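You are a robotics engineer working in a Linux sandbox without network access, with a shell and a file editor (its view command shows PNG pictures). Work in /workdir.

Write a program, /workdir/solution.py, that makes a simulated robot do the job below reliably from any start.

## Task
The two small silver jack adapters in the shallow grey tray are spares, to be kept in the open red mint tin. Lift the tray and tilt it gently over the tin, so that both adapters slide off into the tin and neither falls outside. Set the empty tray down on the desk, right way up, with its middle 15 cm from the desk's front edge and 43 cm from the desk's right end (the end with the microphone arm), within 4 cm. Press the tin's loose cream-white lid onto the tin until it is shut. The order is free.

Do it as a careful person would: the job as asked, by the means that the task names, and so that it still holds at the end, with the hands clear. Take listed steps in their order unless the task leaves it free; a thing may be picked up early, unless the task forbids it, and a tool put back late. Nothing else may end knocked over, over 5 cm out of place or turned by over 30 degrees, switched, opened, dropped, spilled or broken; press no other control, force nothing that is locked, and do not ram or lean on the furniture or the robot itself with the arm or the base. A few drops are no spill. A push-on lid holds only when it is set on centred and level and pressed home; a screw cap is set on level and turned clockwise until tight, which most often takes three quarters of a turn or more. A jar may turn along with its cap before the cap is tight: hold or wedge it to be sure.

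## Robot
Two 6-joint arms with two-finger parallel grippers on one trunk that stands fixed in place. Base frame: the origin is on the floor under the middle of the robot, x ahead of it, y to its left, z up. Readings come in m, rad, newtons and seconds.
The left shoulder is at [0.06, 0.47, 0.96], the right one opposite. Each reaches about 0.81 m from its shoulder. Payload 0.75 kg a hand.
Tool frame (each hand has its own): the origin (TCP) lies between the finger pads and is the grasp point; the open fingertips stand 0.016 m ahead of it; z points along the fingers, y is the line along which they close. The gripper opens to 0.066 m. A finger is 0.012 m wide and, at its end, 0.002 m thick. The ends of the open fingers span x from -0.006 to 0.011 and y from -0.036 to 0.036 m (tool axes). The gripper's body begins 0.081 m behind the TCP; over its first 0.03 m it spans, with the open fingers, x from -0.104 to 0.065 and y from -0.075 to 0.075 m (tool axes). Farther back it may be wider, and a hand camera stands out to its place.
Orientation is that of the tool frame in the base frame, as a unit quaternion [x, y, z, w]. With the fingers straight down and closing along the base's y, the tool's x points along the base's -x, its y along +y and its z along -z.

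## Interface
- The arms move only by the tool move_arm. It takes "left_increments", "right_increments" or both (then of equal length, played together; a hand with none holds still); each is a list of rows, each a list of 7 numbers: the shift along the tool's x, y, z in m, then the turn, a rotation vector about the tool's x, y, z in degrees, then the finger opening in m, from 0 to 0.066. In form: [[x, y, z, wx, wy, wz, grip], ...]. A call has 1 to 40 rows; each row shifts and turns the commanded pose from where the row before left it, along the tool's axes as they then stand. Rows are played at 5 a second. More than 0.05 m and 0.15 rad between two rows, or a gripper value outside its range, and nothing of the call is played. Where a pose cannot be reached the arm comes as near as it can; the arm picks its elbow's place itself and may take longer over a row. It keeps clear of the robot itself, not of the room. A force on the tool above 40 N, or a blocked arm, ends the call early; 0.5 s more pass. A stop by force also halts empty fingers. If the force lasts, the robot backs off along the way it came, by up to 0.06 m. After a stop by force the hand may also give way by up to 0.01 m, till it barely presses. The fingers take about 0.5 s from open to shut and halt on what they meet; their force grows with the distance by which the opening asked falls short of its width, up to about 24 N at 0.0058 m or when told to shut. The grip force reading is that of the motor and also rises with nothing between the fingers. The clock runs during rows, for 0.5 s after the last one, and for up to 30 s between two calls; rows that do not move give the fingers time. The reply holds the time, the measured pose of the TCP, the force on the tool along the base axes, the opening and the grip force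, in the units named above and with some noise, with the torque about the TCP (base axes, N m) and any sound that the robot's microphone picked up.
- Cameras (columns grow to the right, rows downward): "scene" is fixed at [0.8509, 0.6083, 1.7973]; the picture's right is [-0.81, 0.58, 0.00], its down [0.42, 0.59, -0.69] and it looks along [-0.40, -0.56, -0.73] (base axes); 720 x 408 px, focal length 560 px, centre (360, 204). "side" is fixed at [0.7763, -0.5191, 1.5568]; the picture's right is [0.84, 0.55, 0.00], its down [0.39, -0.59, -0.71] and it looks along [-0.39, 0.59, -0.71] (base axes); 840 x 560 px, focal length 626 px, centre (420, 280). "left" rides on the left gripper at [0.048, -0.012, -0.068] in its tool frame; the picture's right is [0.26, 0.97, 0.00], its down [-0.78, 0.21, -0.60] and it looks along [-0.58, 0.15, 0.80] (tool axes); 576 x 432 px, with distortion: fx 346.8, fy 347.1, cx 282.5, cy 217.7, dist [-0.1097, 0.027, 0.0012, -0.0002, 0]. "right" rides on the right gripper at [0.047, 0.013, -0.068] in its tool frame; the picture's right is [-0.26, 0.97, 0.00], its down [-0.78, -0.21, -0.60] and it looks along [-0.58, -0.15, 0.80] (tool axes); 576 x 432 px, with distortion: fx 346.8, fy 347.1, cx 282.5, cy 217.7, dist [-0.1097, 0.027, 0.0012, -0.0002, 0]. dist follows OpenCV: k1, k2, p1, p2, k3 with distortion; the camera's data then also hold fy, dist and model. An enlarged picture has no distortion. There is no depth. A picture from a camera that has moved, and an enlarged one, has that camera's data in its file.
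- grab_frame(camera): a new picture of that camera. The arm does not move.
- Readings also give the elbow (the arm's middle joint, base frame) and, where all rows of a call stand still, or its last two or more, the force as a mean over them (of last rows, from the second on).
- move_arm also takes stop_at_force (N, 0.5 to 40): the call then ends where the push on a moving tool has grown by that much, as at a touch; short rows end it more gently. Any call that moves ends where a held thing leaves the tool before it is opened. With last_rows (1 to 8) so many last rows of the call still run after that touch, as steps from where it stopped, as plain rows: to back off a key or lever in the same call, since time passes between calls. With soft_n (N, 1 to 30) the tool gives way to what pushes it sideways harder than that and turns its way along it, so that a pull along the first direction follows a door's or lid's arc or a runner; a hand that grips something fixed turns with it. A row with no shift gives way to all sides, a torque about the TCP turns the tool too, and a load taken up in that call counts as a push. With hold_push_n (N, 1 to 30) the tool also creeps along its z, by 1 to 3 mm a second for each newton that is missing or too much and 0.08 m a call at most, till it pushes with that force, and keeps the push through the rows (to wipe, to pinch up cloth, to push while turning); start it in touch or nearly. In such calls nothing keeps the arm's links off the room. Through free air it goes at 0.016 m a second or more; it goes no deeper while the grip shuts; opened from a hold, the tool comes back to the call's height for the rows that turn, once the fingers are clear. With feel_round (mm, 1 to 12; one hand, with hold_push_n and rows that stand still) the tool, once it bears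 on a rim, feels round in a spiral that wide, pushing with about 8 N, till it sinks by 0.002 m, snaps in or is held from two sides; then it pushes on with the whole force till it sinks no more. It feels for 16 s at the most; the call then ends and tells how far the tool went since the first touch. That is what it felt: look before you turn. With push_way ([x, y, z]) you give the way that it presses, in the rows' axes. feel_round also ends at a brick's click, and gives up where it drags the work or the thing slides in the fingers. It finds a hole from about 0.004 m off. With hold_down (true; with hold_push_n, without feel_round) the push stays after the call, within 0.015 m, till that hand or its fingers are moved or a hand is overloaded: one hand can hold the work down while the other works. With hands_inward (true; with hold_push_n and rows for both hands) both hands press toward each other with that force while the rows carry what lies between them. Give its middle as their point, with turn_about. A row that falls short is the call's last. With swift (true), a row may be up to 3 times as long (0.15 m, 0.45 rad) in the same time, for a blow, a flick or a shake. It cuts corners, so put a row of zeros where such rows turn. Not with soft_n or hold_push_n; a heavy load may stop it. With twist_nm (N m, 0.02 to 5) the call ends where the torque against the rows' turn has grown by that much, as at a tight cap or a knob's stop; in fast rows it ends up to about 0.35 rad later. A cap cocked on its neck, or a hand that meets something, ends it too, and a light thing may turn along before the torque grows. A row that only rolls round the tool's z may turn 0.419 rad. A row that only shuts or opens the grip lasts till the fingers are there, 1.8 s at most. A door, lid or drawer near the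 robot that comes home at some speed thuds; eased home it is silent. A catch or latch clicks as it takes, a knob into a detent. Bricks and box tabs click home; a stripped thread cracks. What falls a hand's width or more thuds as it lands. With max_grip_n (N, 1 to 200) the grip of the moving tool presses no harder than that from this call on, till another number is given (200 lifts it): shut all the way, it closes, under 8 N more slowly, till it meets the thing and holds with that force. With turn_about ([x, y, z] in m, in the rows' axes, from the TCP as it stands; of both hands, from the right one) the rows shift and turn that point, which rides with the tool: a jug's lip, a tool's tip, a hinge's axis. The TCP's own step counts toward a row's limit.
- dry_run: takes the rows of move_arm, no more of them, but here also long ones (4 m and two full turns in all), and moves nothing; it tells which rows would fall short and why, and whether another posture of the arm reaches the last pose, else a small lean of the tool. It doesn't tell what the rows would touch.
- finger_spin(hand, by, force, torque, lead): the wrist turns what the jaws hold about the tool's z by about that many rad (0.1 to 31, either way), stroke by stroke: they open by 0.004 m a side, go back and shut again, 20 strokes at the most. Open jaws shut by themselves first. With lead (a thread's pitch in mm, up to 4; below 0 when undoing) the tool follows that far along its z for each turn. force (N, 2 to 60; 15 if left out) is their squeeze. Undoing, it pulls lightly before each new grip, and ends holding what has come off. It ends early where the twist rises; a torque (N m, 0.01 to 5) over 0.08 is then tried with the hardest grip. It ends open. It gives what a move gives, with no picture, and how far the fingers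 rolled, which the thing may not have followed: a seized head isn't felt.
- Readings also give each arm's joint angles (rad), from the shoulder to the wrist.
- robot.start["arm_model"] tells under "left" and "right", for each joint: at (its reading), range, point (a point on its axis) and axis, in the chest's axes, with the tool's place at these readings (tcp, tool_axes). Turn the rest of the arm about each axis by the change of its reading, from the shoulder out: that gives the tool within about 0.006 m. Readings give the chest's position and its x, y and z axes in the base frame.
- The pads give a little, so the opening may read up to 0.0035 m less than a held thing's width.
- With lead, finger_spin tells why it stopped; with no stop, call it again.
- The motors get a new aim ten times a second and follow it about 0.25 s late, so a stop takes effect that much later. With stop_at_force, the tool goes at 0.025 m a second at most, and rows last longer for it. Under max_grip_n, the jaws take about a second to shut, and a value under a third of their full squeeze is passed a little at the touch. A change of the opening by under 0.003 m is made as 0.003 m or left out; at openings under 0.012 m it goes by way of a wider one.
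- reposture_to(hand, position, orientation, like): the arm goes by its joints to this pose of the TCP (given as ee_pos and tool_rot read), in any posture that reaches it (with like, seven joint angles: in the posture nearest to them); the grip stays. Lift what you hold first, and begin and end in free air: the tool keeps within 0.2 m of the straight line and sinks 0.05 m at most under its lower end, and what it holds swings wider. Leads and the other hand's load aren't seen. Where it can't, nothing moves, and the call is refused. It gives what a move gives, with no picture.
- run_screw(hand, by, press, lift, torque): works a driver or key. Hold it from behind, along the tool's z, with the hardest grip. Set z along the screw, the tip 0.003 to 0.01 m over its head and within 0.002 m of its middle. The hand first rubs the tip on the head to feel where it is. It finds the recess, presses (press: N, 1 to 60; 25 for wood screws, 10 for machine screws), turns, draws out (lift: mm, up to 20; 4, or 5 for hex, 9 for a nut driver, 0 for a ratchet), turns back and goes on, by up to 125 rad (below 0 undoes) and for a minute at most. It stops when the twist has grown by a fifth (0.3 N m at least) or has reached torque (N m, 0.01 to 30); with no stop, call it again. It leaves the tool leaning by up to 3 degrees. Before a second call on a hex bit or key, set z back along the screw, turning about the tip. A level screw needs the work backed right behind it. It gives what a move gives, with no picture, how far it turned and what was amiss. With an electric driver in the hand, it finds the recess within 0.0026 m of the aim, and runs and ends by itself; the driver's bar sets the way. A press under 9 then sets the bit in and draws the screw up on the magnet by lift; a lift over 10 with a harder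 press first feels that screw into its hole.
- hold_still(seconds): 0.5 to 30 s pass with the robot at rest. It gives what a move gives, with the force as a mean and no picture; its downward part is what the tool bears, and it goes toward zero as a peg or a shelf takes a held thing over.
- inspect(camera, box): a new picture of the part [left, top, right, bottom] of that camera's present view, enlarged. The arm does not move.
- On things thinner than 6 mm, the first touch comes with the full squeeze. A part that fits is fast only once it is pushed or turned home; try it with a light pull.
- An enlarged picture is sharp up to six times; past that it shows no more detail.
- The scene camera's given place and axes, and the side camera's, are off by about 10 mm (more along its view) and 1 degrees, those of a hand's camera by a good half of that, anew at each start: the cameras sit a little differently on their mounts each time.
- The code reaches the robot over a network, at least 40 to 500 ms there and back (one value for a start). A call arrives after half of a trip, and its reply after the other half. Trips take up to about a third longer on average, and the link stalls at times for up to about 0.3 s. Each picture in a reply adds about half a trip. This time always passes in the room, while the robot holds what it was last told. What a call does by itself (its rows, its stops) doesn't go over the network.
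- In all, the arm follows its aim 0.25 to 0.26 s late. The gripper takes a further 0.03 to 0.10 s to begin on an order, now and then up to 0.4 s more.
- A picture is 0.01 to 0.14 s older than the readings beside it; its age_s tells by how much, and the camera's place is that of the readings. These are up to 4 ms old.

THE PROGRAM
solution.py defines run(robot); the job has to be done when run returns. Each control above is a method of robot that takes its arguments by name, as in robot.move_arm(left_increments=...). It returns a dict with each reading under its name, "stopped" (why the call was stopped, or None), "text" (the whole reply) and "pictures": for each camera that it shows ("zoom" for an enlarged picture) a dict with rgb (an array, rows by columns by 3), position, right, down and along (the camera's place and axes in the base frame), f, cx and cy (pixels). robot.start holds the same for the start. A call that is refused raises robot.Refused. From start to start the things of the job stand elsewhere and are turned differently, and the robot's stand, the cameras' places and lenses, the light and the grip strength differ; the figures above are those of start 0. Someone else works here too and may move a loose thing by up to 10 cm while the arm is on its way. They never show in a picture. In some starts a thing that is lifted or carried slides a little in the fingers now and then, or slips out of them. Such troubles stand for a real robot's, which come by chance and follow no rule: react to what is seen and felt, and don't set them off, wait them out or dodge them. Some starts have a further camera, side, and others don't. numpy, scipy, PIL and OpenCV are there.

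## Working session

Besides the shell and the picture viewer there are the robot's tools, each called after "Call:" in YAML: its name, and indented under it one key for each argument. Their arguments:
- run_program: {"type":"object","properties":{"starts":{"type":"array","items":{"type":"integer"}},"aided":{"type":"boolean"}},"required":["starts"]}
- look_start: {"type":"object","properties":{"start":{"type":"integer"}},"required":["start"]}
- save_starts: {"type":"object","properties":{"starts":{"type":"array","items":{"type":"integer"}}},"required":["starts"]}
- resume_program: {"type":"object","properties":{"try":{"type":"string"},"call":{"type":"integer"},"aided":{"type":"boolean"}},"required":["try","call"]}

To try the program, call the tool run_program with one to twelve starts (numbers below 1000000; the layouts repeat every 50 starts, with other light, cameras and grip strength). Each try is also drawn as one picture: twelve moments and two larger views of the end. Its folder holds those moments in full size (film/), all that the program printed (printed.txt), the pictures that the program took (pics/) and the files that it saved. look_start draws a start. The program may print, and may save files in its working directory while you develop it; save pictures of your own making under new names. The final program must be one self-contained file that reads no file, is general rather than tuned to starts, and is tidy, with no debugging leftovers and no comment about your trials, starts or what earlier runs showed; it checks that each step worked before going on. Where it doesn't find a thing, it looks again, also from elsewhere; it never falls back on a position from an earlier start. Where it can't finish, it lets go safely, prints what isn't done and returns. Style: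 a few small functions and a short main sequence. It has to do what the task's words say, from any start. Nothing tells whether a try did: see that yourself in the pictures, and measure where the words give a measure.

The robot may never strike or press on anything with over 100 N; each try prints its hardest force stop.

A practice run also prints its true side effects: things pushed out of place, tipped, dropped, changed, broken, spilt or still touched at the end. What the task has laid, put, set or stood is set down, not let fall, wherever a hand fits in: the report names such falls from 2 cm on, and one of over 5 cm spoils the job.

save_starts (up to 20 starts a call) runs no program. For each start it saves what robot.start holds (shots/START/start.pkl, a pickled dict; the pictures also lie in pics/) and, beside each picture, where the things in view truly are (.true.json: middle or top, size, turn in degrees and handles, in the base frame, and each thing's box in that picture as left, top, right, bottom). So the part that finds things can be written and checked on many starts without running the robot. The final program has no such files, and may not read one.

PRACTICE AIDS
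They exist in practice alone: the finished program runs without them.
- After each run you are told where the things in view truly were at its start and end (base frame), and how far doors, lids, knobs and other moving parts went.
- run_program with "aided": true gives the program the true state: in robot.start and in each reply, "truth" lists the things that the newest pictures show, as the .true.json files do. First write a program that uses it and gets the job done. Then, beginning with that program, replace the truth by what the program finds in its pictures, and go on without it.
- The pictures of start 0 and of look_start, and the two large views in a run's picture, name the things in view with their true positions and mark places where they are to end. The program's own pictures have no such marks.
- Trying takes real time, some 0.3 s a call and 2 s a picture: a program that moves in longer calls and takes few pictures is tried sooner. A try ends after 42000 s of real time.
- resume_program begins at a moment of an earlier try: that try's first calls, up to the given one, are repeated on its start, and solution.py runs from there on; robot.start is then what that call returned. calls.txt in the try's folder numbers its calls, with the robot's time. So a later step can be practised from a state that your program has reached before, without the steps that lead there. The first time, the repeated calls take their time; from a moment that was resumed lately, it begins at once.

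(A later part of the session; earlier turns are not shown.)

Call:
run_program:
  starts: [404,405,406,407,408,409,410,411,412,413,414,415]

```text
start 404: the program ran to its end; ended at 789 s after 577 calls; force stops 0; side effects: red tin tipped; red tin was pushed out of place; picture: runs/099_start404/film.png
truly, at the start (base frame, m): badge blank tray middle [0.4, -0.18, 0.807], turned -90.0 degrees; mint tin middle [0.514, 0.035, 0.835], turned 129.0 degrees; jack adapter middle [0.4, -0.196, 0.809], turned -90.0 degrees; jack adapter middle [0.409, -0.171, 0.809], turned -90.0 degrees; studio desk top [0.42, -0.01, 0.8], turned -90.0 degrees; microphone boom middle [0.422, -0.336, 1.223], turned to 45.0 degrees (shut -5.0, open 45.0); mint tin lid middle [0.4, 0.1, 0.806], turned -90.0 degrees; gate pedal footswitch middle [0.566, -0.192, 0.847], slid to -0.0 (shut 0.0, open 0.004); headphones middle [0.421, 0.344, 0.842], turned -70.0 degrees; chorus pedal footswitch middle [0.596, -0.117, 0.847], slid to -0.0 (shut 0.0, open 0.004); preamp power switch middle [0.632, -0.29, 0.911], turned to 38.0 degrees (shut 0.0, open 38.0); gate pedal middle [0.6, -0.195, 0.82], turned -95.0 degrees; preamp phantom switch middle [0.632, -0.335, 0.902], turned to -0.0 degrees (shut 0.0, open 38.0); gate pedal level knob middle [0.635, -0.183, 0.848], turned to 108.0 degrees (shut 0.0, open 270.0); gate pedal depth knob middle [0.633, -0.213, 0.848], turned to 108.0 degrees (shut 0.0, open 270.0); pick box lid middle [0.62, -0.035, 0.849], turned -78.0 degrees
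truly, at the end (base frame, m): badge blank tray middle [0.49, -0.041, 0.809], turned -83.0 degrees; mint tin middle [0.404, 0.03, 0.825], turned 64.0 degrees; jack adapter middle [0.449, -0.046, 0.81], turned -82.0 degrees; jack adapter middle [0.449, -0.004, 0.811], turned -72.0 degrees; studio desk top [0.42, -0.01, 0.8], turned -90.0 degrees; headphones middle [0.421, 0.344, 0.842], turned -70.0 degrees; microphone boom middle [0.422, -0.336, 1.223], turned to 45.0 degrees (shut -5.0, open 45.0); mint tin lid middle [0.399, 0.11, 0.806], turned -85.0 degrees; headphone lead middle [0.396, 0.523, 0.808]; right arrow key middle [0.267, -0.091, 0.678], slid to -0.0 (shut 0.0, open 0.002); left control key middle [0.267, 0.236, 0.678], slid to -0.0 (shut 0.0, open 0.002); left alt key middle [0.267, 0.207, 0.678], slid to -0.0 (shut 0.0, open 0.002); down arrow key middle [0.267, -0.072, 0.678], slid to -0.0 (shut 0.0, open 0.002); function key middle [0.267, 0.182, 0.678], slid to -0.0 (shut 0.0, open 0.002); microphone arm middle [0.294, -0.629, 0.965], turned to -20.0 degrees (shut -20.0, open 80.0); left arrow key middle [0.267, -0.052, 0.678], slid to -0.0 (shut 0.0, open 0.002)
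truly, parts that move: microphone boom turns from -5 (shut) to 45 (open) degrees: 45 at the start, 45 to 45 on the way, 45 at the end; gate pedal footswitch slides from 0 (shut) to 4 (open) mm: -0 at the start, -0 to -0 on the way, -0 at the end; chorus pedal footswitch slides from 0 (shut) to 4 (open) mm: -0 at the start, -0 to -0 on the way, -0 at the end; preamp power switch turns from 0 (shut) to 38 (open) degrees: 38 at the start, 38 to 38 on the way, 38 at the end; preamp phantom switch turns from 0 (shut) to 38 (open) degrees: -0 at the start, -0 to -0 on the way, -0 at the end; gate pedal level knob turns from 0 (shut) to 270 (open) degrees: 108 at the start, 108 to 108 on the way, 108 at the end; gate pedal depth knob turns from 0 (shut) to 270 (open) degrees: 108 at the start, 108 to 108 on the way, 108 at the end; right arrow key slides from 0 (shut) to 2 (open) mm: -0 at the start, -0 to -0 on the way, -0 at the end
Trouble: the right arm has stopped in row 15 (right hand): the held thing left the tool; the commanded pose is now the measured one.
Trouble: the right hand has missed its grasp.
Trouble: the right hand has missed its grasp.
Trouble: the right hand has missed its grasp.
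Trouble: the right hand has missed its grasp.
Trouble: the right hand has missed its grasp.
Trouble: the right hand has missed its grasp.
Trouble: the right hand has missed its grasp.
Trouble: the right hand has missed its grasp.
Trouble: the right hand has missed its grasp.
Not done: pouring the adapters into the tin, setting the tray down at its goal, shutting the tin, putting the tin back with its lid shut.

start 405: the program ran to its end; ended at 422 s after 322 calls; force stops 0; side effects: none; picture: runs/099_start405/film.png
truly, at the start (base frame, m): badge blank tray middle [0.5, -0.18, 0.807], turned -90.0 degrees; mint tin middle [0.564, -0.014, 0.835], turned 71.0 degrees; jack adapter middle [0.5, -0.196, 0.809], turned -90.0 degrees; jack adapter middle [0.509, -0.171, 0.809], turned -90.0 degrees; studio desk top [0.52, -0.01, 0.8], turned -90.0 degrees; microphone boom middle [0.522, -0.336, 1.223], turned to 45.0 degrees (shut -5.0, open 45.0); mint tin lid middle [0.5, 0.1, 0.806], turned -90.0 degrees; headphones middle [0.521, 0.345, 0.842], turned -70.0 degrees
truly, at the end (base frame, m): badge blank tray middle [0.489, -0.308, 0.807], turned -114.0 degrees; mint tin middle [0.564, -0.02, 0.835], turned 68.0 degrees; jack adapter middle [0.574, -0.024, 0.808], turned 79.0 degrees; jack adapter middle [0.55, -0.011, 0.808], turned 68.0 degrees; studio desk top [0.52, -0.01, 0.8], turned -90.0 degrees; headphones middle [0.521, 0.345, 0.842], turned -70.0 degrees; right arrow key middle [0.367, -0.091, 0.678], slid to -0.0 (shut 0.0, open 0.002); down arrow key middle [0.367, -0.072, 0.678], slid to -0.0 (shut 0.0, open 0.002); microphone arm middle [0.395, -0.629, 0.965], turned to -20.0 degrees (shut -20.0, open 80.0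); up arrow key middle [0.387, -0.072, 0.678], slid to -0.0 (shut 0.0, open 0.002); left arrow key middle [0.367, -0.052, 0.678], slid to -0.0 (shut 0.0, open 0.002); microphone boom middle [0.522, -0.336, 1.223], turned to 45.0 degrees (shut -5.0, open 45.0); headphone lead middle [0.495, 0.523, 0.808]; computer mouse middle [0.44, -0.48, 0.679], turned -98.0 degrees; right shift key middle [0.391, -0.006, 0.678], slid to -0.0 (shut 0.0, open 0.002); enter key middle [0.412, -0.013, 0.678], slid to -0.0 (shut 0.0, open 0.002)
truly, parts that move: microphone boom turns from -5 (shut) to 45 (open) degrees: 45 at the start, 45 to 45 on the way, 45 at the end; left alt key slides from 0 (shut) to 2 (open) mm: -0 at the start, -0 to -0 on the way, -0 at the end; function key slides from 0 (shut) to 2 (open) mm: -0 at the start, -0 to -0 on the way, -0 at the end; left control key slides from 0 (shut) to 2 (open) mm: -0 at the start, -0 to -0 on the way, -0 at the end; space bar slides from 0 (shut) to 2 (open) mm: -0 at the start, -0 to -0 on the way, -0 at the end; comma key slides from 0 (shut) to 2 (open) mm: -0 at the start, -0 to -0 on the way, -0 at the end; full stop key slides from 0 (shut) to 2 (open) mm: -0 at the start, -0 to -0 on the way, -0 at the end; right alt key slides from 0 (shut) to 2 (open) mm: -0 at the start, -0 to -0 on the way, -0 at the end
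The job is done.

start 406: the program ran to its end; ended at 710 s after 415 calls; force stops 0; side effects: none; picture: runs/099_start406/film.png
truly, at the start (base frame, m): badge blank tray middle [0.45, -0.18, 0.807], turned -90.0 degrees; mint tin middle [0.587, -0.015, 0.835], turned 37.0 degrees; jack adapter middle [0.45, -0.196, 0.809], turned -90.0 degrees; jack adapter middle [0.459, -0.171, 0.809], turned -90.0 degrees; studio desk top [0.47, -0.01, 0.8], turned -90.0 degrees; microphone boom middle [0.472, -0.336, 1.223], turned to 45.0 degrees (shut -5.0, open 45.0); mint tin lid middle [0.45, 0.1, 0.806], turned -90.0 degrees; gate pedal footswitch middle [0.616, -0.192, 0.847], slid to -0.0 (shut 0.0, open 0.004); headphones middle [0.471, 0.345, 0.842], turned -70.0 degrees
truly, at the end (base frame, m): badge blank tray middle [0.451, -0.307, 0.807], turned -113.0 degrees; mint tin middle [0.578, -0.015, 0.835], turned 36.0 degrees; jack adapter middle [0.586, -0.019, 0.808], turned 13.0 degrees; jack adapter middle [0.575, -0.002, 0.808], turned 41.0 degrees; studio desk top [0.47, -0.01, 0.8], turned -90.0 degrees; headphones middle [0.471, 0.345, 0.842], turned -70.0 degrees; right arrow key middle [0.317, -0.091, 0.678], slid to -0.0 (shut 0.0, open 0.002); microphone boom middle [0.472, -0.336, 1.223], turned to 45.0 degrees (shut -5.0, open 45.0); down arrow key middle [0.317, -0.072, 0.678], slid to -0.0 (shut 0.0, open 0.002); up arrow key middle [0.337, -0.072, 0.678], slid to -0.0 (shut 0.0, open 0.002); microphone arm middle [0.345, -0.629, 0.965], turned to -20.0 degrees (shut -20.0, open 80.0); left arrow key middle [0.317, -0.052, 0.678], slid to -0.0 (shut 0.0, open 0.002); headphone lead middle [0.445, 0.523, 0.808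]; right shift key middle [0.341, -0.006, 0.678], slid to -0.0 (shut 0.0, open 0.002); right control key middle [0.317, 0.004, 0.678], slid to -0.0 (shut 0.0, open 0.002); gate pedal footswitch middle [0.616, -0.192, 0.847], slid to -0.0 (shut 0.0, open 0.004)
truly, parts that move: microphone boom turns from -5 (shut) to 45 (open) degrees: 45 at the start, 45 to 45 on the way, 45 at the end; gate pedal footswitch slides from 0 (shut) to 4 (open) mm: -0 at the start, -0 to -0 on the way, -0 at the end; right arrow key slides from 0 (shut) to 2 (open) mm: -0 at the start, -0 to -0 on the way, -0 at the end; down arrow key slides from 0 (shut) to 2 (open) mm: -0 at the start, -0 to -0 on the way, -0 at the end; left arrow key slides from 0 (shut) to 2 (open) mm: -0 at the start, -0 to -0 on the way, -0 at the end; up arrow key slides from 0 (shut) to 2 (open) mm: -0 at the start, -0 to -0 on the way, -0 at the end; left alt key slides from 0 (shut) to 2 (open) mm: -0 at the start, -0 to -0 on the way, -0 at the end; function key slides from 0 (shut) to 2 (open) mm: -0 at the start, -0 to -0 on the way, -0 at the end
Trouble: the adapters are not both seen in the tin.
All steps are done, but the adapters could not both be made out in the tin.

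start 407: the program ran to its end; ended at 393 s after 331 calls; force stops 0; side effects: none; picture: runs/099_start407/film.png
truly, at the start (base frame, m): badge blank tray middle [0.4, -0.13, 0.807], turned -90.0 degrees; mint tin middle [0.519, 0.095, 0.835], turned 56.0 degrees; jack adapter middle [0.4, -0.146, 0.809], turned -90.0 degrees; jack adapter middle [0.409, -0.121, 0.809], turned -90.0 degrees; studio desk top [0.42, 0.04, 0.8], turned -90.0 degrees; microphone boom middle [0.422, -0.286, 1.223], turned to 45.0 degrees (shut -5.0, open 45.0); mint tin lid middle [0.4, 0.15, 0.806], turned -90.0 degrees; gate pedal footswitch middle [0.566, -0.142, 0.847], slid to -0.0 (shut 0.0, open 0.004); chorus pedal footswitch middle [0.596, -0.067, 0.847], slid to -0.0 (shut 0.0, open 0.004); headphones middle [0.421, 0.395, 0.842], turned -70.0 degrees; preamp power switch middle [0.632, -0.239, 0.911], turned to 38.0 degrees (shut 0.0, open 38.0); gate pedal middle [0.6, -0.145, 0.82], turned -95.0 degrees
truly, at the end (base frame, m): badge blank tray middle [0.385, -0.245, 0.807], turned -113.0 degrees; mint tin middle [0.52, 0.095, 0.835], turned 55.0 degrees; jack adapter middle [0.53, 0.087, 0.808], turned 59.0 degrees; jack adapter middle [0.515, 0.099, 0.808], turned -102.0 degrees; studio desk top [0.42, 0.04, 0.8], turned -90.0 degrees; headphones middle [0.421, 0.395, 0.842], turned -70.0 degrees; microphone arm middle [0.295, -0.579, 0.965], turned to -20.0 degrees (shut -20.0, open 80.0); microphone boom middle [0.422, -0.286, 1.223], turned to 45.0 degrees (shut -5.0, open 45.0); space bar middle [0.267, 0.16, 0.678], slid to -0.0 (shut 0.0, open 0.002); mint tin lid middle [0.52, 0.095, 0.876], turned -123.0 degrees; right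 arrow key middle [0.267, -0.041, 0.678], slid to -0.0 (shut 0.0, open 0.002); headphone lead middle [0.395, 0.573, 0.808]; gate pedal footswitch middle [0.566, -0.142, 0.847], slid to -0.0 (shut 0.0, open 0.004); down arrow key middle [0.267, -0.022, 0.678], slid to -0.0 (shut 0.0, open 0.002); computer keyboard middle [0.309, 0.12, 0.667], turned -90.0 degrees; right alt key middle [0.267, 0.084, 0.678], slid to -0.0 (shut 0.0, open 0.002)
truly, parts that move: microphone boom turns from -5 (shut) to 45 (open) degrees: 45 at the start, 45 to 45 on the way, 45 at the end; gate pedal footswitch slides from 0 (shut) to 4 (open) mm: -0 at the start, -0 to -0 on the way, -0 at the end; chorus pedal footswitch slides from 0 (shut) to 4 (open) mm: -0 at the start, -0 to -0 on the way, -0 at the end; preamp power switch turns from 0 (shut) to 38 (open) degrees: 38 at the start, 38 to 38 on the way, 38 at the end; microphone arm turns from -20 (shut) to 80 (open) degrees: -20 at the start, -20 to -20 on the way, -20 at the end; function key slides from 0 (shut) to 2 (open) mm: -0 at the start, -0 to -0 on the way, -0 at the end; space bar slides from 0 (shut) to 2 (open) mm: -0 at the start, -0 to -0 on the way, -0 at the end; left alt key slides from 0 (shut) to 2 (open) mm: -0 at the start, -0 to -0 on the way, -0 at the end
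The job is done.

start 408: the program ran to its end; ended at 580 s after 336 calls; force stops 0; side effects: none; picture: runs/099_start408/film.png
truly, at the start (base frame, m): badge blank tray middle [0.4, -0.13, 0.807], turned -90.0 degrees; mint tin middle [0.53, 0.101, 0.835], turned 176.0 degrees; jack adapter middle [0.4, -0.146, 0.809], turned -90.0 degrees; jack adapter middle [0.409, -0.121, 0.809], turned -90.0 degrees; studio desk top [0.42, 0.04, 0.8], turned -90.0 degrees; microphone boom middle [0.422, -0.286, 1.223], turned to 45.0 degrees (shut -5.0, open 45.0); mint tin lid middle [0.4, 0.15, 0.806], turned -90.0 degrees; headphones middle [0.421, 0.395, 0.842], turned -70.0 degrees; gate pedal footswitch middle [0.566, -0.142, 0.847], slid to -0.0 (shut 0.0, open 0.004); chorus pedal footswitch middle [0.596, -0.067, 0.847], slid to -0.0 (shut 0.0, open 0.004); preamp power switch middle [0.632, -0.239, 0.911], turned to 38.0 degrees (shut 0.0, open 38.0)
truly, at the end (base frame, m): badge blank tray middle [0.381, -0.252, 0.807], turned -114.0 degrees; mint tin middle [0.531, 0.097, 0.835], turned 175.0 degrees; jack adapter middle [0.529, 0.098, 0.814], turned 118.0 degrees; jack adapter middle [0.538, 0.092, 0.808], turned -153.0 degrees; studio desk top [0.42, 0.04, 0.8], turned -90.0 degrees; headphones middle [0.421, 0.395, 0.842], turned -70.0 degrees; microphone arm middle [0.295, -0.579, 0.965], turned to -20.0 degrees (shut -20.0, open 80.0); microphone boom middle [0.422, -0.286, 1.223], turned to 45.0 degrees (shut -5.0, open 45.0); left control key middle [0.267, 0.286, 0.678], slid to -0.0 (shut 0.0, open 0.002); left alt key middle [0.267, 0.257, 0.678], slid to -0.0 (shut 0.0, open 0.002); function key middle [0.267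, 0.232, 0.678], slid to -0.0 (shut 0.0, open 0.002); space bar middle [0.267, 0.16, 0.678], slid to -0.0 (shut 0.0, open 0.002); headphone lead middle [0.395, 0.573, 0.808]; mint tin lid middle [0.531, 0.097, 0.876], turned -3.0 degrees; right arrow key middle [0.267, -0.041, 0.678], slid to -0.0 (shut 0.0, open 0.002); down arrow key middle [0.267, -0.022, 0.678], slid to -0.0 (shut 0.0, open 0.002)
truly, parts that move: microphone boom turns from -5 (shut) to 45 (open) degrees: 45 at the start, 45 to 45 on the way, 45 at the end; gate pedal footswitch slides from 0 (shut) to 4 (open) mm: -0 at the start, -0 to -0 on the way, -0 at the end; chorus pedal footswitch slides from 0 (shut) to 4 (open) mm: -0 at the start, -0 to -0 on the way, -0 at the end; preamp power switch turns from 0 (shut) to 38 (open) degrees: 38 at the start, 38 to 38 on the way, 38 at the end; microphone arm turns from -20 (shut) to 80 (open) degrees: -20 at the start, -20 to -20 on the way, -20 at the end; function key slides from 0 (shut) to 2 (open) mm: -0 at the start, -0 to -0 on the way, -0 at the end; left alt key slides from 0 (shut) to 2 (open) mm: -0 at the start, -0 to -0 on the way, -0 at the end; space bar slides from 0 (shut) to 2 (open) mm: -0 at the start, -0 to -0 on the way, -0 at the end
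The job is done.

start 409: the program ran to its end; ended at 413 s after 336 calls; force stops 0; side effects: none; picture: runs/099_start409/film.png
truly, at the start (base frame, m): badge blank tray middle [0.5, -0.18, 0.807], turned -90.0 degrees; mint tin middle [0.574, 0.057, 0.835], turned 99.0 degrees; jack adapter middle [0.5, -0.196, 0.809], turned -90.0 degrees; jack adapter middle [0.509, -0.171, 0.809], turned -90.0 degrees; studio desk top [0.52, -0.01, 0.8], turned -90.0 degrees; microphone boom middle [0.522, -0.336, 1.223], turned to 45.0 degrees (shut -5.0, open 45.0); mint tin lid middle [0.5, 0.1, 0.806], turned -90.0 degrees; headphones middle [0.521, 0.344, 0.842], turned -70.0 degrees
truly, at the end (base frame, m): badge blank tray middle [0.476, -0.303, 0.807], turned -116.0 degrees; mint tin middle [0.577, 0.069, 0.835], turned 100.0 degrees; jack adapter middle [0.566, 0.069, 0.808], turned 89.0 degrees; jack adapter middle [0.577, 0.065, 0.808], turned 87.0 degrees; studio desk top [0.52, -0.01, 0.8], turned -90.0 degrees; headphones middle [0.521, 0.344, 0.842], turned -70.0 degrees; right arrow key middle [0.367, -0.091, 0.678], slid to -0.0 (shut 0.0, open 0.002); down arrow key middle [0.367, -0.072, 0.678], slid to -0.0 (shut 0.0, open 0.002); microphone arm middle [0.394, -0.629, 0.965], turned to -20.0 degrees (shut -20.0, open 80.0); up arrow key middle [0.387, -0.072, 0.678], slid to -0.0 (shut 0.0, open 0.002); microphone boom middle [0.522, -0.336, 1.223], turned to 45.0 degrees (shut -5.0, open 45.0); left arrow key middle [0.367, -0.052, 0.678], slid to -0.0 (shut 0.0, open 0.002); headphone lead middle [0.496, 0.523, 0.808]; computer mouse middle [0.44, -0.48, 0.679], turned -98.0 degrees; mint tin lid middle [0.577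, 0.069, 0.876], turned -82.0 degrees; right control key middle [0.367, 0.004, 0.678], slid to -0.0 (shut 0.0, open 0.002)
truly, parts that move: microphone boom turns from -5 (shut) to 45 (open) degrees: 45 at the start, 45 to 45 on the way, 45 at the end; left alt key slides from 0 (shut) to 2 (open) mm: -0 at the start, -0 to -0 on the way, -0 at the end; function key slides from 0 (shut) to 2 (open) mm: -0 at the start, -0 to -0 on the way, -0 at the end; left control key slides from 0 (shut) to 2 (open) mm: -0 at the start, -0 to -0 on the way, -0 at the end; space bar slides from 0 (shut) to 2 (open) mm: -0 at the start, -0 to -0 on the way, -0 at the end; m key slides from 0 (shut) to 2 (open) mm: -0 at the start, -0 to -0 on the way, -0 at the end; comma key slides from 0 (shut) to 2 (open) mm: -0 at the start, -0 to -0 on the way, -0 at the end; full stop key slides from 0 (shut) to 2 (open) mm: -0 at the start, -0 to -0 on the way, -0 at the end
The job is done.

start 410: the program ran to its end; ended at 422 s after 318 calls; force stops 0; side effects: none; picture: runs/099_start410/film.png
truly, at the start (base frame, m): badge blank tray middle [0.4, -0.13, 0.807], turned -90.0 degrees; mint tin middle [0.321, 0.052, 0.835], turned 168.0 degrees; jack adapter middle [0.4, -0.146, 0.809], turned -90.0 degrees; jack adapter middle [0.409, -0.121, 0.809], turned -90.0 degrees; studio desk top [0.42, 0.04, 0.8], turned -90.0 degrees; microphone boom middle [0.422, -0.286, 1.223], turned to 45.0 degrees (shut -5.0, open 45.0); mint tin lid middle [0.4, 0.15, 0.806], turned -90.0 degrees; gate pedal footswitch middle [0.566, -0.142, 0.847], slid to -0.0 (shut 0.0, open 0.004); headphones middle [0.421, 0.394, 0.842], turned -70.0 degrees; chorus pedal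 footswitch middle [0.596, -0.067, 0.847], slid to -0.0 (shut 0.0, open 0.004); preamp power switch middle [0.632, -0.24, 0.911], turned to 38.0 degrees (shut 0.0, open 38.0)
truly, at the end (base frame, m): badge blank tray middle [0.396, -0.243, 0.807], turned -114.0 degrees; mint tin middle [0.307, 0.045, 0.835], turned 166.0 degrees; jack adapter middle [0.308, 0.027, 0.813], turned 167.0 degrees; jack adapter middle [0.312, 0.044, 0.808], turned -150.0 degrees; studio desk top [0.42, 0.04, 0.8], turned -90.0 degrees; headphones middle [0.421, 0.394, 0.842], turned -70.0 degrees; mint tin lid middle [0.307, 0.045, 0.876], turned -14.0 degrees; microphone arm middle [0.294, -0.579, 0.965], turned to -20.0 degrees (shut -20.0, open 80.0); microphone boom middle [0.422, -0.286, 1.223], turned to 45.0 degrees (shut -5.0, open 45.0); headphone lead middle [0.396, 0.573, 0.808]; right arrow key middle [0.267, -0.041, 0.678], slid to -0.0 (shut 0.0, open 0.002); gate pedal footswitch middle [0.566, -0.142, 0.847], slid to -0.0 (shut 0.0, open 0.004); down arrow key middle [0.267, -0.022, 0.678], slid to -0.0 (shut 0.0, open 0.002); computer keyboard middle [0.309, 0.12, 0.667], turned -90.0 degrees; left arrow key middle [0.267, -0.002, 0.678], slid to -0.0 (shut 0.0, open 0.002); preamp phantom switch middle [0.632, -0.285, 0.902], turned to -0.0 degrees (shut 0.0, open 38.0)
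truly, parts that move: microphone boom turns from -5 (shut) to 45 (open) degrees: 45 at the start, 45 to 45 on the way, 45 at the end; gate pedal footswitch slides from 0 (shut) to 4 (open) mm: -0 at the start, -0 to -0 on the way, -0 at the end; chorus pedal footswitch slides from 0 (shut) to 4 (open) mm: -0 at the start, -0 to -0 on the way, -0 at the end; preamp power switch turns from 0 (shut) to 38 (open) degrees: 38 at the start, 38 to 38 on the way, 38 at the end; microphone arm turns from -20 (shut) to 80 (open) degrees: -20 at the start, -20 to -20 on the way, -20 at the end; function key slides from 0 (shut) to 2 (open) mm: -0 at the start, -0 to -0 on the way, -0 at the end; space bar slides from 0 (shut) to 2 (open) mm: -0 at the start, -0 to -0 on the way, -0 at the end; left alt key slides from 0 (shut) to 2 (open) mm: -0 at the start, -0 to -0 on the way, -0 at the end
The job is done.

start 411: the program ran to its end; ended at 525 s after 342 calls; force stops 0; side effects: none; picture: runs/099_start411/film.png
truly, at the start (base frame, m): badge blank tray middle [0.45, -0.13, 0.807], turned -90.0 degrees; mint tin middle [0.356, 0.04, 0.835], turned 73.0 degrees; jack adapter middle [0.45, -0.146, 0.809], turned -90.0 degrees; jack adapter middle [0.459, -0.121, 0.809], turned -90.0 degrees; studio desk top [0.47, 0.04, 0.8], turned -90.0 degrees; microphone boom middle [0.472, -0.286, 1.223], turned to 45.0 degrees (shut -5.0, open 45.0); mint tin lid middle [0.45, 0.15, 0.806], turned -90.0 degrees; gate pedal footswitch middle [0.616, -0.142, 0.847], slid to -0.0 (shut 0.0, open 0.004); headphones middle [0.471, 0.395, 0.842], turned -70.0 degrees
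truly, at the end (base frame, m): badge blank tray middle [0.43, -0.25, 0.807], turned -111.0 degrees; mint tin middle [0.353, 0.047, 0.835], turned 70.0 degrees; jack adapter middle [0.348, 0.056, 0.808], turned 56.0 degrees; jack adapter middle [0.34, 0.06, 0.827], turned -60.0 degrees; studio desk top [0.47, 0.04, 0.8], turned -90.0 degrees; headphones middle [0.471, 0.395, 0.842], turned -70.0 degrees; mint tin lid middle [0.353, 0.047, 0.876], turned -107.0 degrees; microphone arm middle [0.345, -0.579, 0.965], turned to -20.0 degrees (shut -20.0, open 80.0); microphone boom middle [0.472, -0.286, 1.223], turned to 45.0 degrees (shut -5.0, open 45.0); computer mouse middle [0.39, -0.43, 0.679], turned -98.0 degrees; headphone lead middle [0.445, 0.573, 0.808]; computer keyboard middle [0.359, 0.12, 0.667], turned -90.0 degrees; gate pedal footswitch middle [0.616, -0.142, 0.847], slid to -0.0 (shut 0.0, open 0.004); vocal microphone lead middle [0.498, -0.608, 0.824]
truly, parts that move: microphone boom turns from -5 (shut) to 45 (open) degrees: 45 at the start, 45 to 45 on the way, 45 at the end; gate pedal footswitch slides from 0 (shut) to 4 (open) mm: -0 at the start, -0 to -0 on the way, -0 at the end; microphone arm turns from -20 (shut) to 80 (open) degrees: -20 at the start, -20 to -20 on the way, -20 at the end; function key slides from 0 (shut) to 2 (open) mm: -0 at the start, -0 to -0 on the way, -0 at the end; space bar slides from 0 (shut) to 2 (open) mm: -0 at the start, -0 to -0 on the way, -0 at the end; b key slides from 0 (shut) to 2 (open) mm: -0 at the start, -0 to -0 on the way, -0 at the end; left alt key slides from 0 (shut) to 2 (open) mm: -0 at the start, -0 to -0 on the way, -0 at the end; right alt key slides from 0 (shut) to 2 (open)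 mm: -0 at the start, -0 to -0 on the way, -0 at the end
The job is done.

start 412: the program ran to its end; ended at 398 s after 338 calls; force stops 0; side effects: none; picture: runs/099_start412/film.png
truly, at the start (base frame, m): badge blank tray middle [0.45, -0.08, 0.807], turned -90.0 degrees; mint tin middle [0.467, 0.052, 0.835], turned -28.0 degrees; jack adapter middle [0.45, -0.096, 0.809], turned -90.0 degrees; jack adapter middle [0.459, -0.071, 0.809], turned -90.0 degrees; studio desk top [0.47, 0.09, 0.8], turned -90.0 degrees; microphone boom middle [0.472, -0.236, 1.223], turned to 45.0 degrees (shut -5.0, open 45.0); mint tin lid middle [0.45, 0.2, 0.806], turned -90.0 degrees; gate pedal footswitch middle [0.616, -0.092, 0.847], slid to -0.0 (shut 0.0, open 0.004)
truly, at the end (base frame, m): badge blank tray middle [0.44, -0.195, 0.807], turned -117.0 degrees; mint tin middle [0.461, 0.052, 0.835], turned -30.0 degrees; jack adapter middle [0.436, 0.058, 0.827], turned 153.0 degrees; jack adapter middle [0.459, 0.058, 0.808], turned -31.0 degrees; studio desk top [0.47, 0.09, 0.8], turned -90.0 degrees; microphone arm middle [0.345, -0.529, 0.965], turned to -20.0 degrees (shut -20.0, open 80.0); headphones middle [0.471, 0.445, 0.842], turned -70.0 degrees; computer mouse middle [0.39, -0.38, 0.679], turned -98.0 degrees; mint tin lid middle [0.461, 0.052, 0.876], turned -30.0 degrees; microphone boom middle [0.472, -0.236, 1.223], turned to 45.0 degrees (shut -5.0, open 45.0); computer keyboard middle [0.359, 0.17, 0.667], turned -90.0 degrees; vocal microphone lead middle [0.498, -0.558, 0.824]; headphone lead middle [0.445, 0.623, 0.808]
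truly, parts that move: microphone boom turns from -5 (shut) to 45 (open) degrees: 45 at the start, 45 to 45 on the way, 45 at the end; gate pedal footswitch slides from 0 (shut) to 4 (open) mm: -0 at the start, -0 to -0 on the way, -0 at the end; microphone arm turns from -20 (shut) to 80 (open) degrees: -20 at the start, -20 to -20 on the way, -20 at the end; right arrow key slides from 0 (shut) to 2 (open) mm: -0 at the start, -0 to -0 on the way, -0 at the end; space bar slides from 0 (shut) to 2 (open) mm: -0 at the start, -0 to -0 on the way, -0 at the end; right alt key slides from 0 (shut) to 2 (open) mm: -0 at the start, -0 to -0 on the way, -0 at the end; function key slides from 0 (shut) to 2 (open) mm: -0 at the start, -0 to -0 on the way, -0 at the end; right control key slides from 0 (shut) to 2 (open) mm: -0 at the start, -0 to -0 on the way, -0 at the end
Trouble: the lid is not seen where it should be.
The job is done.

start 413: the program ran to its end; ended at 602 s after 415 calls; force stops 0; side effects: none; picture: runs/099_start413/film.png
truly, at the start (base frame, m): badge blank tray middle [0.5, -0.13, 0.807], turned -90.0 degrees; mint tin middle [0.54, 0.013, 0.835], turned 37.0 degrees; jack adapter middle [0.5, -0.146, 0.809], turned -90.0 degrees; jack adapter middle [0.509, -0.121, 0.809], turned -90.0 degrees; studio desk top [0.52, 0.04, 0.8], turned -90.0 degrees; microphone boom middle [0.522, -0.286, 1.223], turned to 45.0 degrees (shut -5.0, open 45.0); mint tin lid middle [0.5, 0.15, 0.806], turned -90.0 degrees
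truly, at the end (base frame, m): badge blank tray middle [0.478, -0.256, 0.807], turned -114.0 degrees; mint tin middle [0.536, 0.014, 0.835], turned 37.0 degrees; jack adapter middle [0.543, 0.013, 0.808], turned 26.0 degrees; jack adapter middle [0.532, 0.018, 0.808], turned 25.0 degrees; studio desk top [0.52, 0.04, 0.8], turned -90.0 degrees; headphones middle [0.521, 0.395, 0.842], turned -70.0 degrees; microphone arm middle [0.395, -0.579, 0.965], turned to -20.0 degrees (shut -20.0, open 80.0); computer mouse middle [0.44, -0.43, 0.679], turned -98.0 degrees; microphone boom middle [0.522, -0.286, 1.223], turned to 45.0 degrees (shut -5.0, open 45.0); right arrow key middle [0.367, -0.041, 0.678], slid to -0.0 (shut 0.0, open 0.002); up arrow key middle [0.387, -0.022, 0.678], slid to -0.0 (shut 0.0, open 0.002); computer keyboard middle [0.409, 0.12, 0.667], turned -90.0 degrees; mint tin lid middle [0.536, 0.014, 0.876], turned -142.0 degrees; headphone lead middle [0.495, 0.573, 0.808]
truly, parts that move: microphone boom turns from -5 (shut) to 45 (open) degrees: 45 at the start, 45 to 45 on the way, 45 at the end; microphone arm turns from -20 (shut) to 80 (open) degrees: -20 at the start, -20 to -20 on the way, -20 at the end; function key slides from 0 (shut) to 2 (open) mm: -0 at the start, -0 to -0 on the way, -0 at the end; space bar slides from 0 (shut) to 2 (open) mm: -0 at the start, -0 to -0 on the way, -0 at the end; left alt key slides from 0 (shut) to 2 (open) mm: -0 at the start, -0 to -0 on the way, -0 at the end; left control key slides from 0 (shut) to 2 (open) mm: -0 at the start, -0 to -0 on the way, -0 at the end; right alt key slides from 0 (shut) to 2 (open) mm: -0 at the start, -0 to -0 on the way, -0 at the end; right control key slides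 from 0 (shut) to 2 (open) mm: -0 at the start, -0 to -0 on the way, -0 at the end
Trouble: the adapters are not both seen in the tin.
All steps are done, but the adapters could not both be made out in the tin.

start 414: the program ran to its end; ended at 454 s after 316 calls; force stops 0; side effects: none; picture: runs/099_start414/film.png
truly, at the start (base frame, m): badge blank tray middle [0.45, -0.13, 0.807], turned -90.0 degrees; mint tin middle [0.557, 0.056, 0.835], turned -96.0 degrees; jack adapter middle [0.45, -0.146, 0.809], turned -90.0 degrees; jack adapter middle [0.459, -0.121, 0.809], turned -90.0 degrees; studio desk top [0.47, 0.04, 0.8], turned -90.0 degrees; microphone boom middle [0.472, -0.286, 1.223], turned to 45.0 degrees (shut -5.0, open 45.0); mint tin lid middle [0.45, 0.15, 0.806], turned -90.0 degrees; headphones middle [0.471, 0.395, 0.842], turned -70.0 degrees; gate pedal footswitch middle [0.616, -0.142, 0.847], slid to -0.0 (shut 0.0, open 0.004)
truly, at the end (base frame, m): badge blank tray middle [0.455, -0.254, 0.807], turned -114.0 degrees; mint tin middle [0.557, 0.051, 0.835], turned -86.0 degrees; jack adapter middle [0.563, 0.046, 0.813], turned 57.0 degrees; jack adapter middle [0.546, 0.048, 0.808], turned 97.0 degrees; studio desk top [0.47, 0.04, 0.8], turned -90.0 degrees; headphones middle [0.471, 0.395, 0.842], turned -70.0 degrees; microphone arm middle [0.345, -0.579, 0.965], turned to -20.0 degrees (shut -20.0, open 80.0); left alt key middle [0.317, 0.257, 0.678], slid to -0.0 (shut 0.0, open 0.002); function key middle [0.317, 0.232, 0.678], slid to -0.0 (shut 0.0, open 0.002); microphone boom middle [0.472, -0.286, 1.223], turned to 45.0 degrees (shut -5.0, open 45.0); computer mouse middle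 [0.39, -0.43, 0.679], turned -98.0 degrees; space bar middle [0.317, 0.16, 0.678], slid to -0.0 (shut 0.0, open 0.002); right arrow key middle [0.317, -0.041, 0.678], slid to -0.0 (shut 0.0, open 0.002); headphone lead middle [0.445, 0.573, 0.808]; full stop key middle [0.341, 0.104, 0.678], slid to -0.0 (shut 0.0, open 0.002); down arrow key middle [0.317, -0.022, 0.678], slid to -0.0 (shut 0.0, open 0.002)
truly, parts that move: microphone boom turns from -5 (shut) to 45 (open) degrees: 45 at the start, 45 to 45 on the way, 45 at the end; gate pedal footswitch slides from 0 (shut) to 4 (open) mm: -0 at the start, -0 to -0 on the way, -0 at the end; microphone arm turns from -20 (shut) to 80 (open) degrees: -20 at the start, -20 to -20 on the way, -20 at the end; right arrow key slides from 0 (shut) to 2 (open) mm: -0 at the start, -0 to -0 on the way, -0 at the end; function key slides from 0 (shut) to 2 (open) mm: -0 at the start, -0 to -0 on the way, -0 at the end; v key slides from 0 (shut) to 2 (open) mm: -0 at the start, -0 to -0 on the way, -0 at the end; left alt key slides from 0 (shut) to 2 (open) mm: -0 at the start, -0 to -0 on the way, -0 at the end; space bar slides from 0 (shut) to 2 (open) mm: -0 at the start, -0 to -0 on the way, -0 at the end
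The job is done.

start 415: the program ran to its end; ended at 439 s after 316 calls; force stops 0; side effects: none; picture: runs/099_start415/film.png
truly, at the start (base frame, m): badge blank tray middle [0.45, -0.08, 0.807], turned -90.0 degrees; mint tin middle [0.55, -0.004, 0.835], turned -3.0 degrees; jack adapter middle [0.45, -0.096, 0.809], turned -90.0 degrees; jack adapter middle [0.459, -0.071, 0.809], turned -90.0 degrees; studio desk top [0.47, 0.09, 0.8], turned -90.0 degrees; microphone boom middle [0.472, -0.236, 1.223], turned to 45.0 degrees (shut -5.0, open 45.0); mint tin lid middle [0.45, 0.2, 0.806], turned -90.0 degrees; gate pedal footswitch middle [0.616, -0.092, 0.847], slid to -0.0 (shut 0.0, open 0.004)
truly, at the end (base frame, m): badge blank tray middle [0.448, -0.197, 0.807], turned -117.0 degrees; mint tin middle [0.541, -0.013, 0.835], turned -17.0 degrees; jack adapter middle [0.534, -0.025, 0.808], turned 175.0 degrees; jack adapter middle [0.521, -0.019, 0.827], turned 26.0 degrees; studio desk top [0.47, 0.09, 0.8], turned -90.0 degrees; microphone arm middle [0.345, -0.529, 0.965], turned to -20.0 degrees (shut -20.0, open 80.0); computer mouse middle [0.39, -0.38, 0.679], turned -98.0 degrees; microphone boom middle [0.472, -0.236, 1.223], turned to 45.0 degrees (shut -5.0, open 45.0); computer keyboard middle [0.359, 0.17, 0.667], turned -90.0 degrees; vocal microphone lead middle [0.498, -0.558, 0.824]; right arrow key middle [0.317, 0.009, 0.678], slid to -0.0 (shut 0.0, open 0.002); mint tin lid middle [0.541, -0.013, 0.876], turned -14.0 degrees; down arrow key middle [0.317, 0.028, 0.678], slid to -0.0 (shut 0.0, open 0.002)
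truly, parts that move: microphone boom turns from -5 (shut) to 45 (open) degrees: 45 at the start, 45 to 45 on the way, 45 at the end; gate pedal footswitch slides from 0 (shut) to 4 (open) mm: -0 at the start, -0 to -0 on the way, -0 at the end; microphone arm turns from -20 (shut) to 80 (open) degrees: -20 at the start, -20 to -20 on the way, -20 at the end; space bar slides from 0 (shut) to 2 (open) mm: -0 at the start, -0 to -0 on the way, -0 at the end; right alt key slides from 0 (shut) to 2 (open) mm: -0 at the start, -0 to -0 on the way, -0 at the end; function key slides from 0 (shut) to 2 (open) mm: -0 at the start, -0 to -0 on the way, -0 at the end; c key slides from 0 (shut) to 2 (open) mm: -0 at the start, -0 to -0 on the way, -0 at the end; right control key slides from 0 (shut) to 2 (open) mm: -0 at the start, -0 to -0 on the way, -0 at the end
The job is done.
```

```bash
cd /workdir && cat t201.py && python3 t201.py 099_start405 099_start406 099_start414 && ls runs/099_start404 runs/099_start404/film && cat runs/099_start404/printed.txt && wc -l runs/099_start404/calls.txt
```

```text
import cv2, numpy as np, glob, sys, os
from PIL import Image
def sh(files,f,n=4,size=(400,300)):
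    ims=[]
    for p in files:
        im=cv2.resize(np.array(Image.open(p).convert('RGB')),size,interpolation=cv2.INTER_AREA)
        cv2.putText(im,p.split('start')[1][:3]+' '+os.path.basename(p)[:-4],(5,22),0,.7,(0,255,255),2); ims.append(im)
    ims+=[ims[0]*0]*(-len(ims)%n)
    Image.fromarray(np.vstack([np.hstack(ims[i:i+n]) for i in range(0,len(ims),n)])).save(f)
if __name__=='__main__':
    fs=[]
    for r in sys.argv[1:]:
        z=sorted(glob.glob(f'runs/{r}/pics/*zoom.png')); fs+=z[-2:]+[sorted(glob.glob(f'runs/{r}/film/*.png'))[-1]]
    sh(fs,'v/a.png',3,(440,320))
runs/099_start404:
calls.txt
film
film.png
pics
printed.txt
solution.py

runs/099_start404/film:
00_0s.png
01_41s.png
02_69s.png
03_103s.png
04_144s.png
05_183s.png
06_258s.png
07_328s.png
08_450s.png
09_620s.png
10_694s.png
11_789s.png
Trouble: the right arm has stopped in row 15 (right hand): the held thing left the tool; the commanded pose is now the measured one.
Trouble: the right hand has missed its grasp.
Trouble: the right hand has missed its grasp.
Trouble: the right hand has missed its grasp.
Trouble: the right hand has missed its grasp.
Trouble: the right hand has missed its grasp.
Trouble: the right hand has missed its grasp.
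Trouble: the right hand has missed its grasp.
Trouble: the right hand has missed its grasp.
Trouble: the right hand has missed its grasp.
Not done: pouring the adapters into the tin, setting the tray down at its goal, shutting the tin, putting the tin back with its lid shut.
577 runs/099_start404/calls.txt
```

View /workdir/runs/099_start404/film.png

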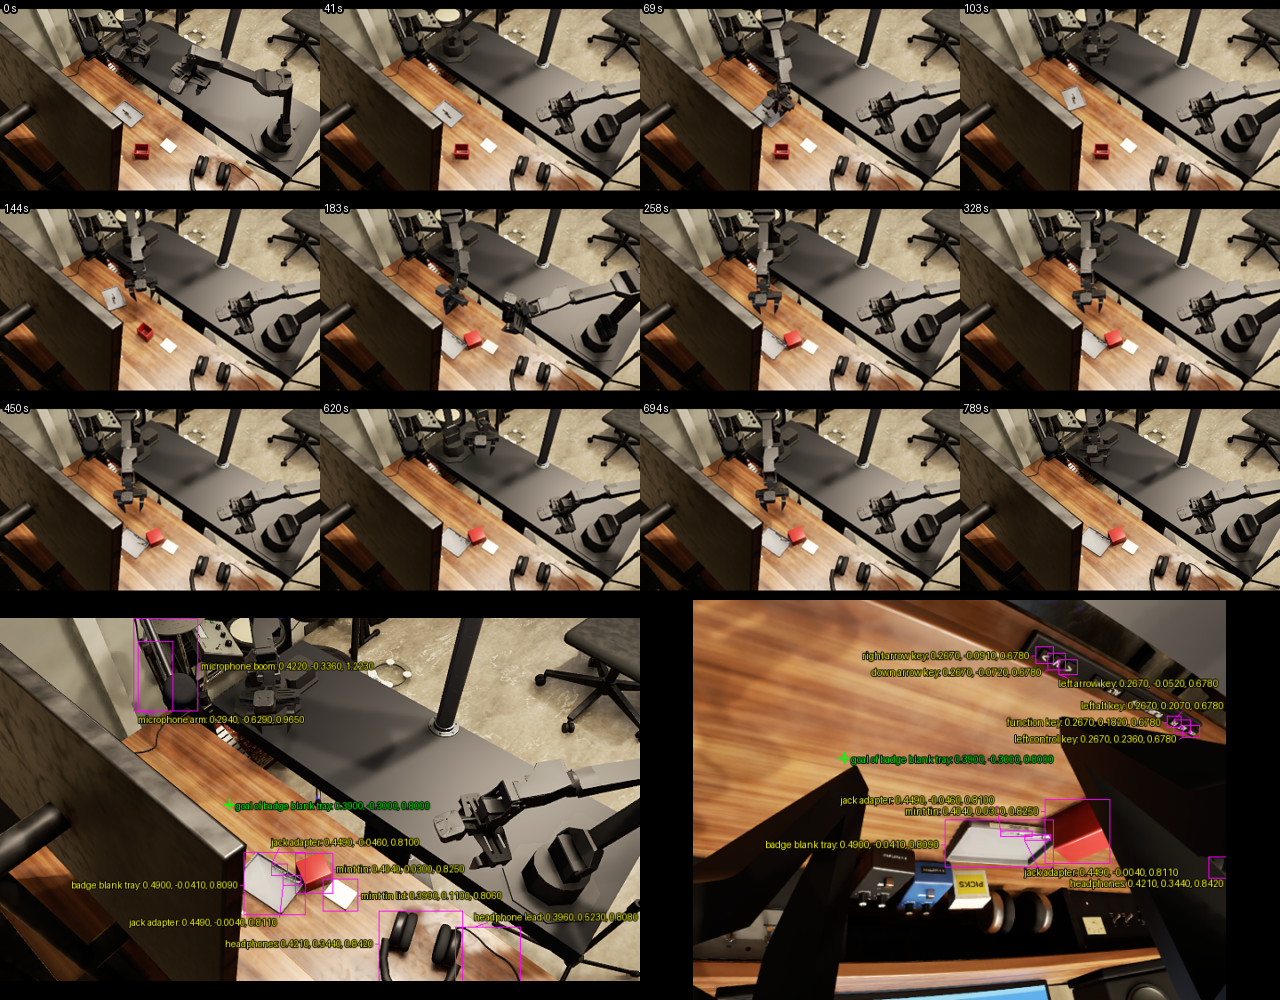

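View /workdir/v/a.png

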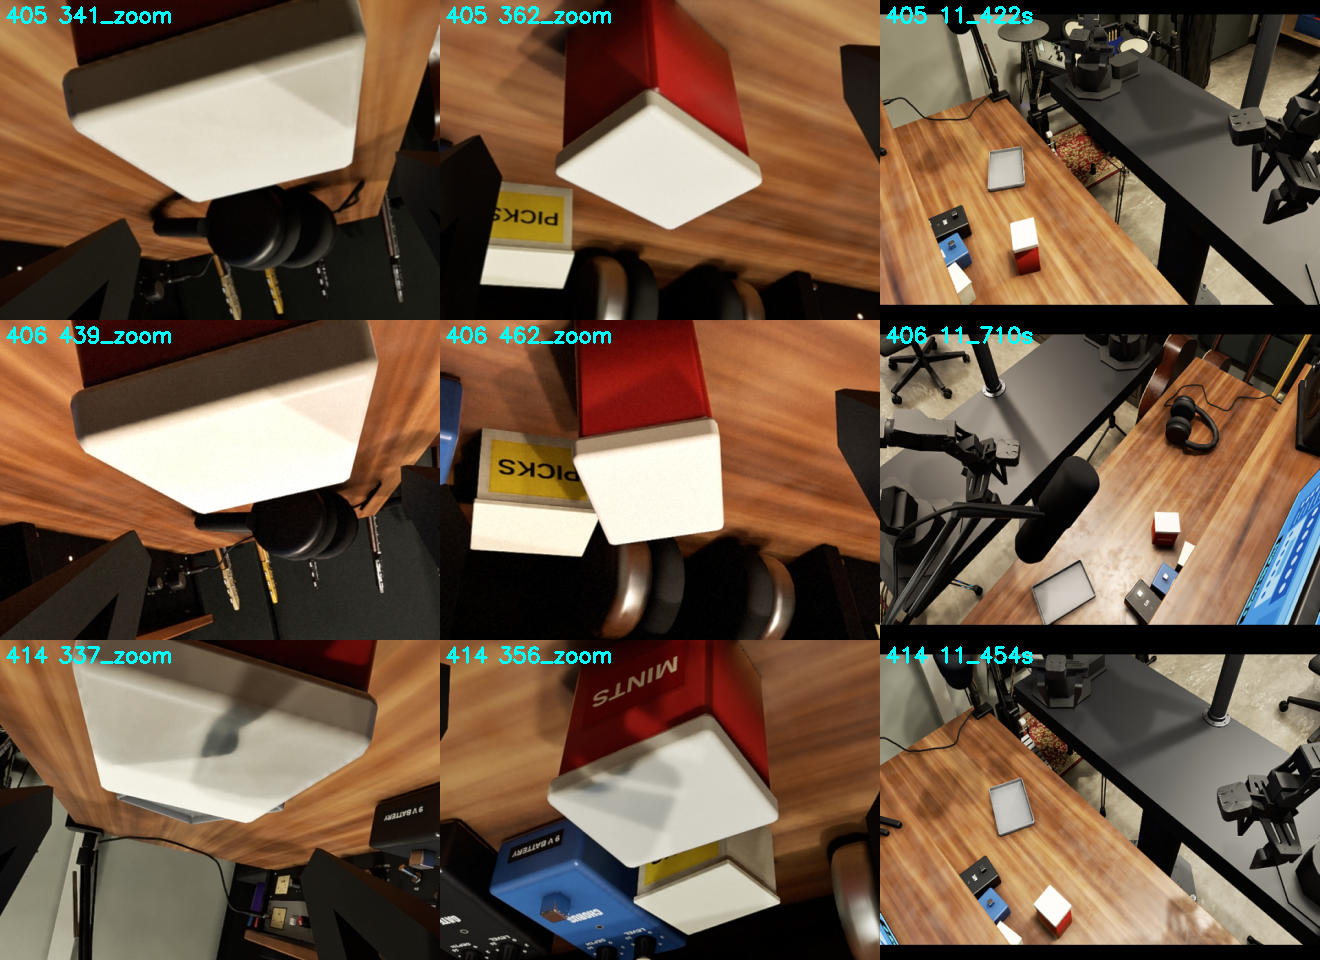

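```bash
cd /workdir && awk '{print substr($0,1,230)}' runs/099_start404/calls.txt | sed -n 95,175p; ls runs/099_start404/pics | head -150 | tr '\n' ' '
```

```text
95 126.2 s move_arm
96 127.0 s move_arm
97 127.8 s move_arm
98 128.6 s move_arm
99 129.4 s move_arm
100 130.1 s move_arm
101 131.7 s move_arm
102 133.4 s move_arm
103 134.4 s move_arm
104 136.8 s move_arm
105 136.8 s grab_frame
106 137.1 s inspect
107 140.9 s move_arm
108 143.9 s move_arm
109 143.9 s grab_frame
110 144.1 s inspect
111 147.7 s move_arm
112 147.8 s grab_frame
113 148.0 s inspect
114 153.7 s move_arm
115 153.8 s inspect
116 156.3 s move_arm
117 157.1 s move_arm
118 157.9 s move_arm
119 158.7 s move_arm
120 159.5 s move_arm
121 160.3 s move_arm
122 161.0 s move_arm
123 161.8 s move_arm
124 162.6 s move_arm
125 163.3 s move_arm
126 164.9 s move_arm
127 167.7 s move_arm
128 167.7 s grab_frame
129 167.9 s inspect
130 169.7 s move_arm
131 170.5 s move_arm
132 172.7 s move_arm
133 174.8 s move_arm
134 177.0 s move_arm
135 178.7 s move_arm
136 182.8 s move_arm
137 185.4 s move_arm
138 188.7 s move_arm
139 190.9 s move_arm
140 190.9 s grab_frame
141 194.3 s move_arm
142 194.3 s grab_frame
143 197.5 s move_arm
144 197.5 s grab_frame
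145 200.8 s move_arm
146 200.9 s grab_frame
147 205.0 s move_arm
148 205.0 s grab_frame
149 208.4 s move_arm
150 208.4 s grab_frame
151 211.3 s move_arm
152 211.4 s grab_frame
153 214.7 s move_arm
154 214.8 s grab_frame
155 217.5 s move_arm
156 217.5 s grab_frame
157 220.8 s move_arm
158 220.9 s grab_frame
159 225.4 s move_arm
160 225.4 s grab_frame
161 225.7 s inspect
162 228.3 s inspect
163 230.8 s inspect
164 233.2 s inspect
165 238.6 s move_arm
166 238.6 s grab_frame
167 238.9 s inspect
168 241.4 s inspect
169 243.8 s inspect
170 246.4 s inspect
171 250.8 s move_arm
172 250.8 s grab_frame
173 251.2 s inspect
174 258.0 s move_arm
175 258.1 s grab_frame
000_left.json 000_left.png 000_right.json 000_right.png 000_scene.json 000_scene.png 000_side.json 000_side.png 003_right.json 003_right.png 006_left.json 006_left.png 008_right.json 008_right.png 009_zoom.json 009_zoom.png 015_right.json 015_right.png 016_zoom.json 016_zoom.png 017_right.json 017_right.png 020_right.json 020_right.png 021_zoom.json 021_zoom.png 022_zoom.json 022_zoom.png 027_right.json 027_right.png 028_zoom.json 028_zoom.png 029_right.json 029_right.png 034_left.json 034_left.png 035_zoom.json 035_zoom.png 036_zoom.json 036_zoom.png 038_left.json 038_left.png 039_zoom.json 039_zoom.png 042_left.json 042_left.png 043_zoom.json 043_zoom.png 047_right.json 047_right.png 048_zoom.json 048_zoom.png 049_zoom.json 049_zoom.png 051_right.json 051_right.png 052_zoom.json 052_zoom.png 055_zoom.json 055_zoom.png 085_right.json 085_right.png 086_zoom.json 086_zoom.png 087_zoom.json 087_zoom.png 092_left.json 092_left.png 093_zoom.json 093_zoom.png 096_zoom.json 096_zoom.png 099_zoom.json 099_zoom.png 126_left.json 126_left.png 127_zoom.json 127_zoom.png 130_right.json 130_right.png 131_zoom.json 131_zoom.png 134_right.json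 134_right.png 135_zoom.json 135_zoom.png 138_zoom.json 138_zoom.png 152_left.json 152_left.png 153_zoom.json 153_zoom.png 166_right.json 166_right.png 169_right.json 169_right.png 171_right.json 171_right.png 173_right.json 173_right.png 176_right.json 176_right.png 178_right.json 178_right.png 180_right.json 180_right.png 182_right.json 182_right.png 185_right.json 185_right.png 187_right.json 187_right.png 189_right.json 189_right.png 190_zoom.json 190_zoom.png 191_zoom.json 191_zoom.png 192_zoom.json 192_zoom.png 194_zoom.json 194_zoom.png 196_right.json 196_right.png 197_zoom.json 197_zoom.png 198_zoom.json 198_zoom.png 199_zoom.json 199_zoom.png 201_zoom.json 201_zoom.png 203_right.json 203_right.png 204_zoom.json 204_zoom.png 207_right.json 207_right.png 208_zoom.json 208_zoom.png 209_zoom.json 209_zoom.png 211_right.json 211_right.png 212_zoom.json 212_zoom.png 213_zoom.json 213_zoom.png 214_zoom.json 214_zoom.png 
```

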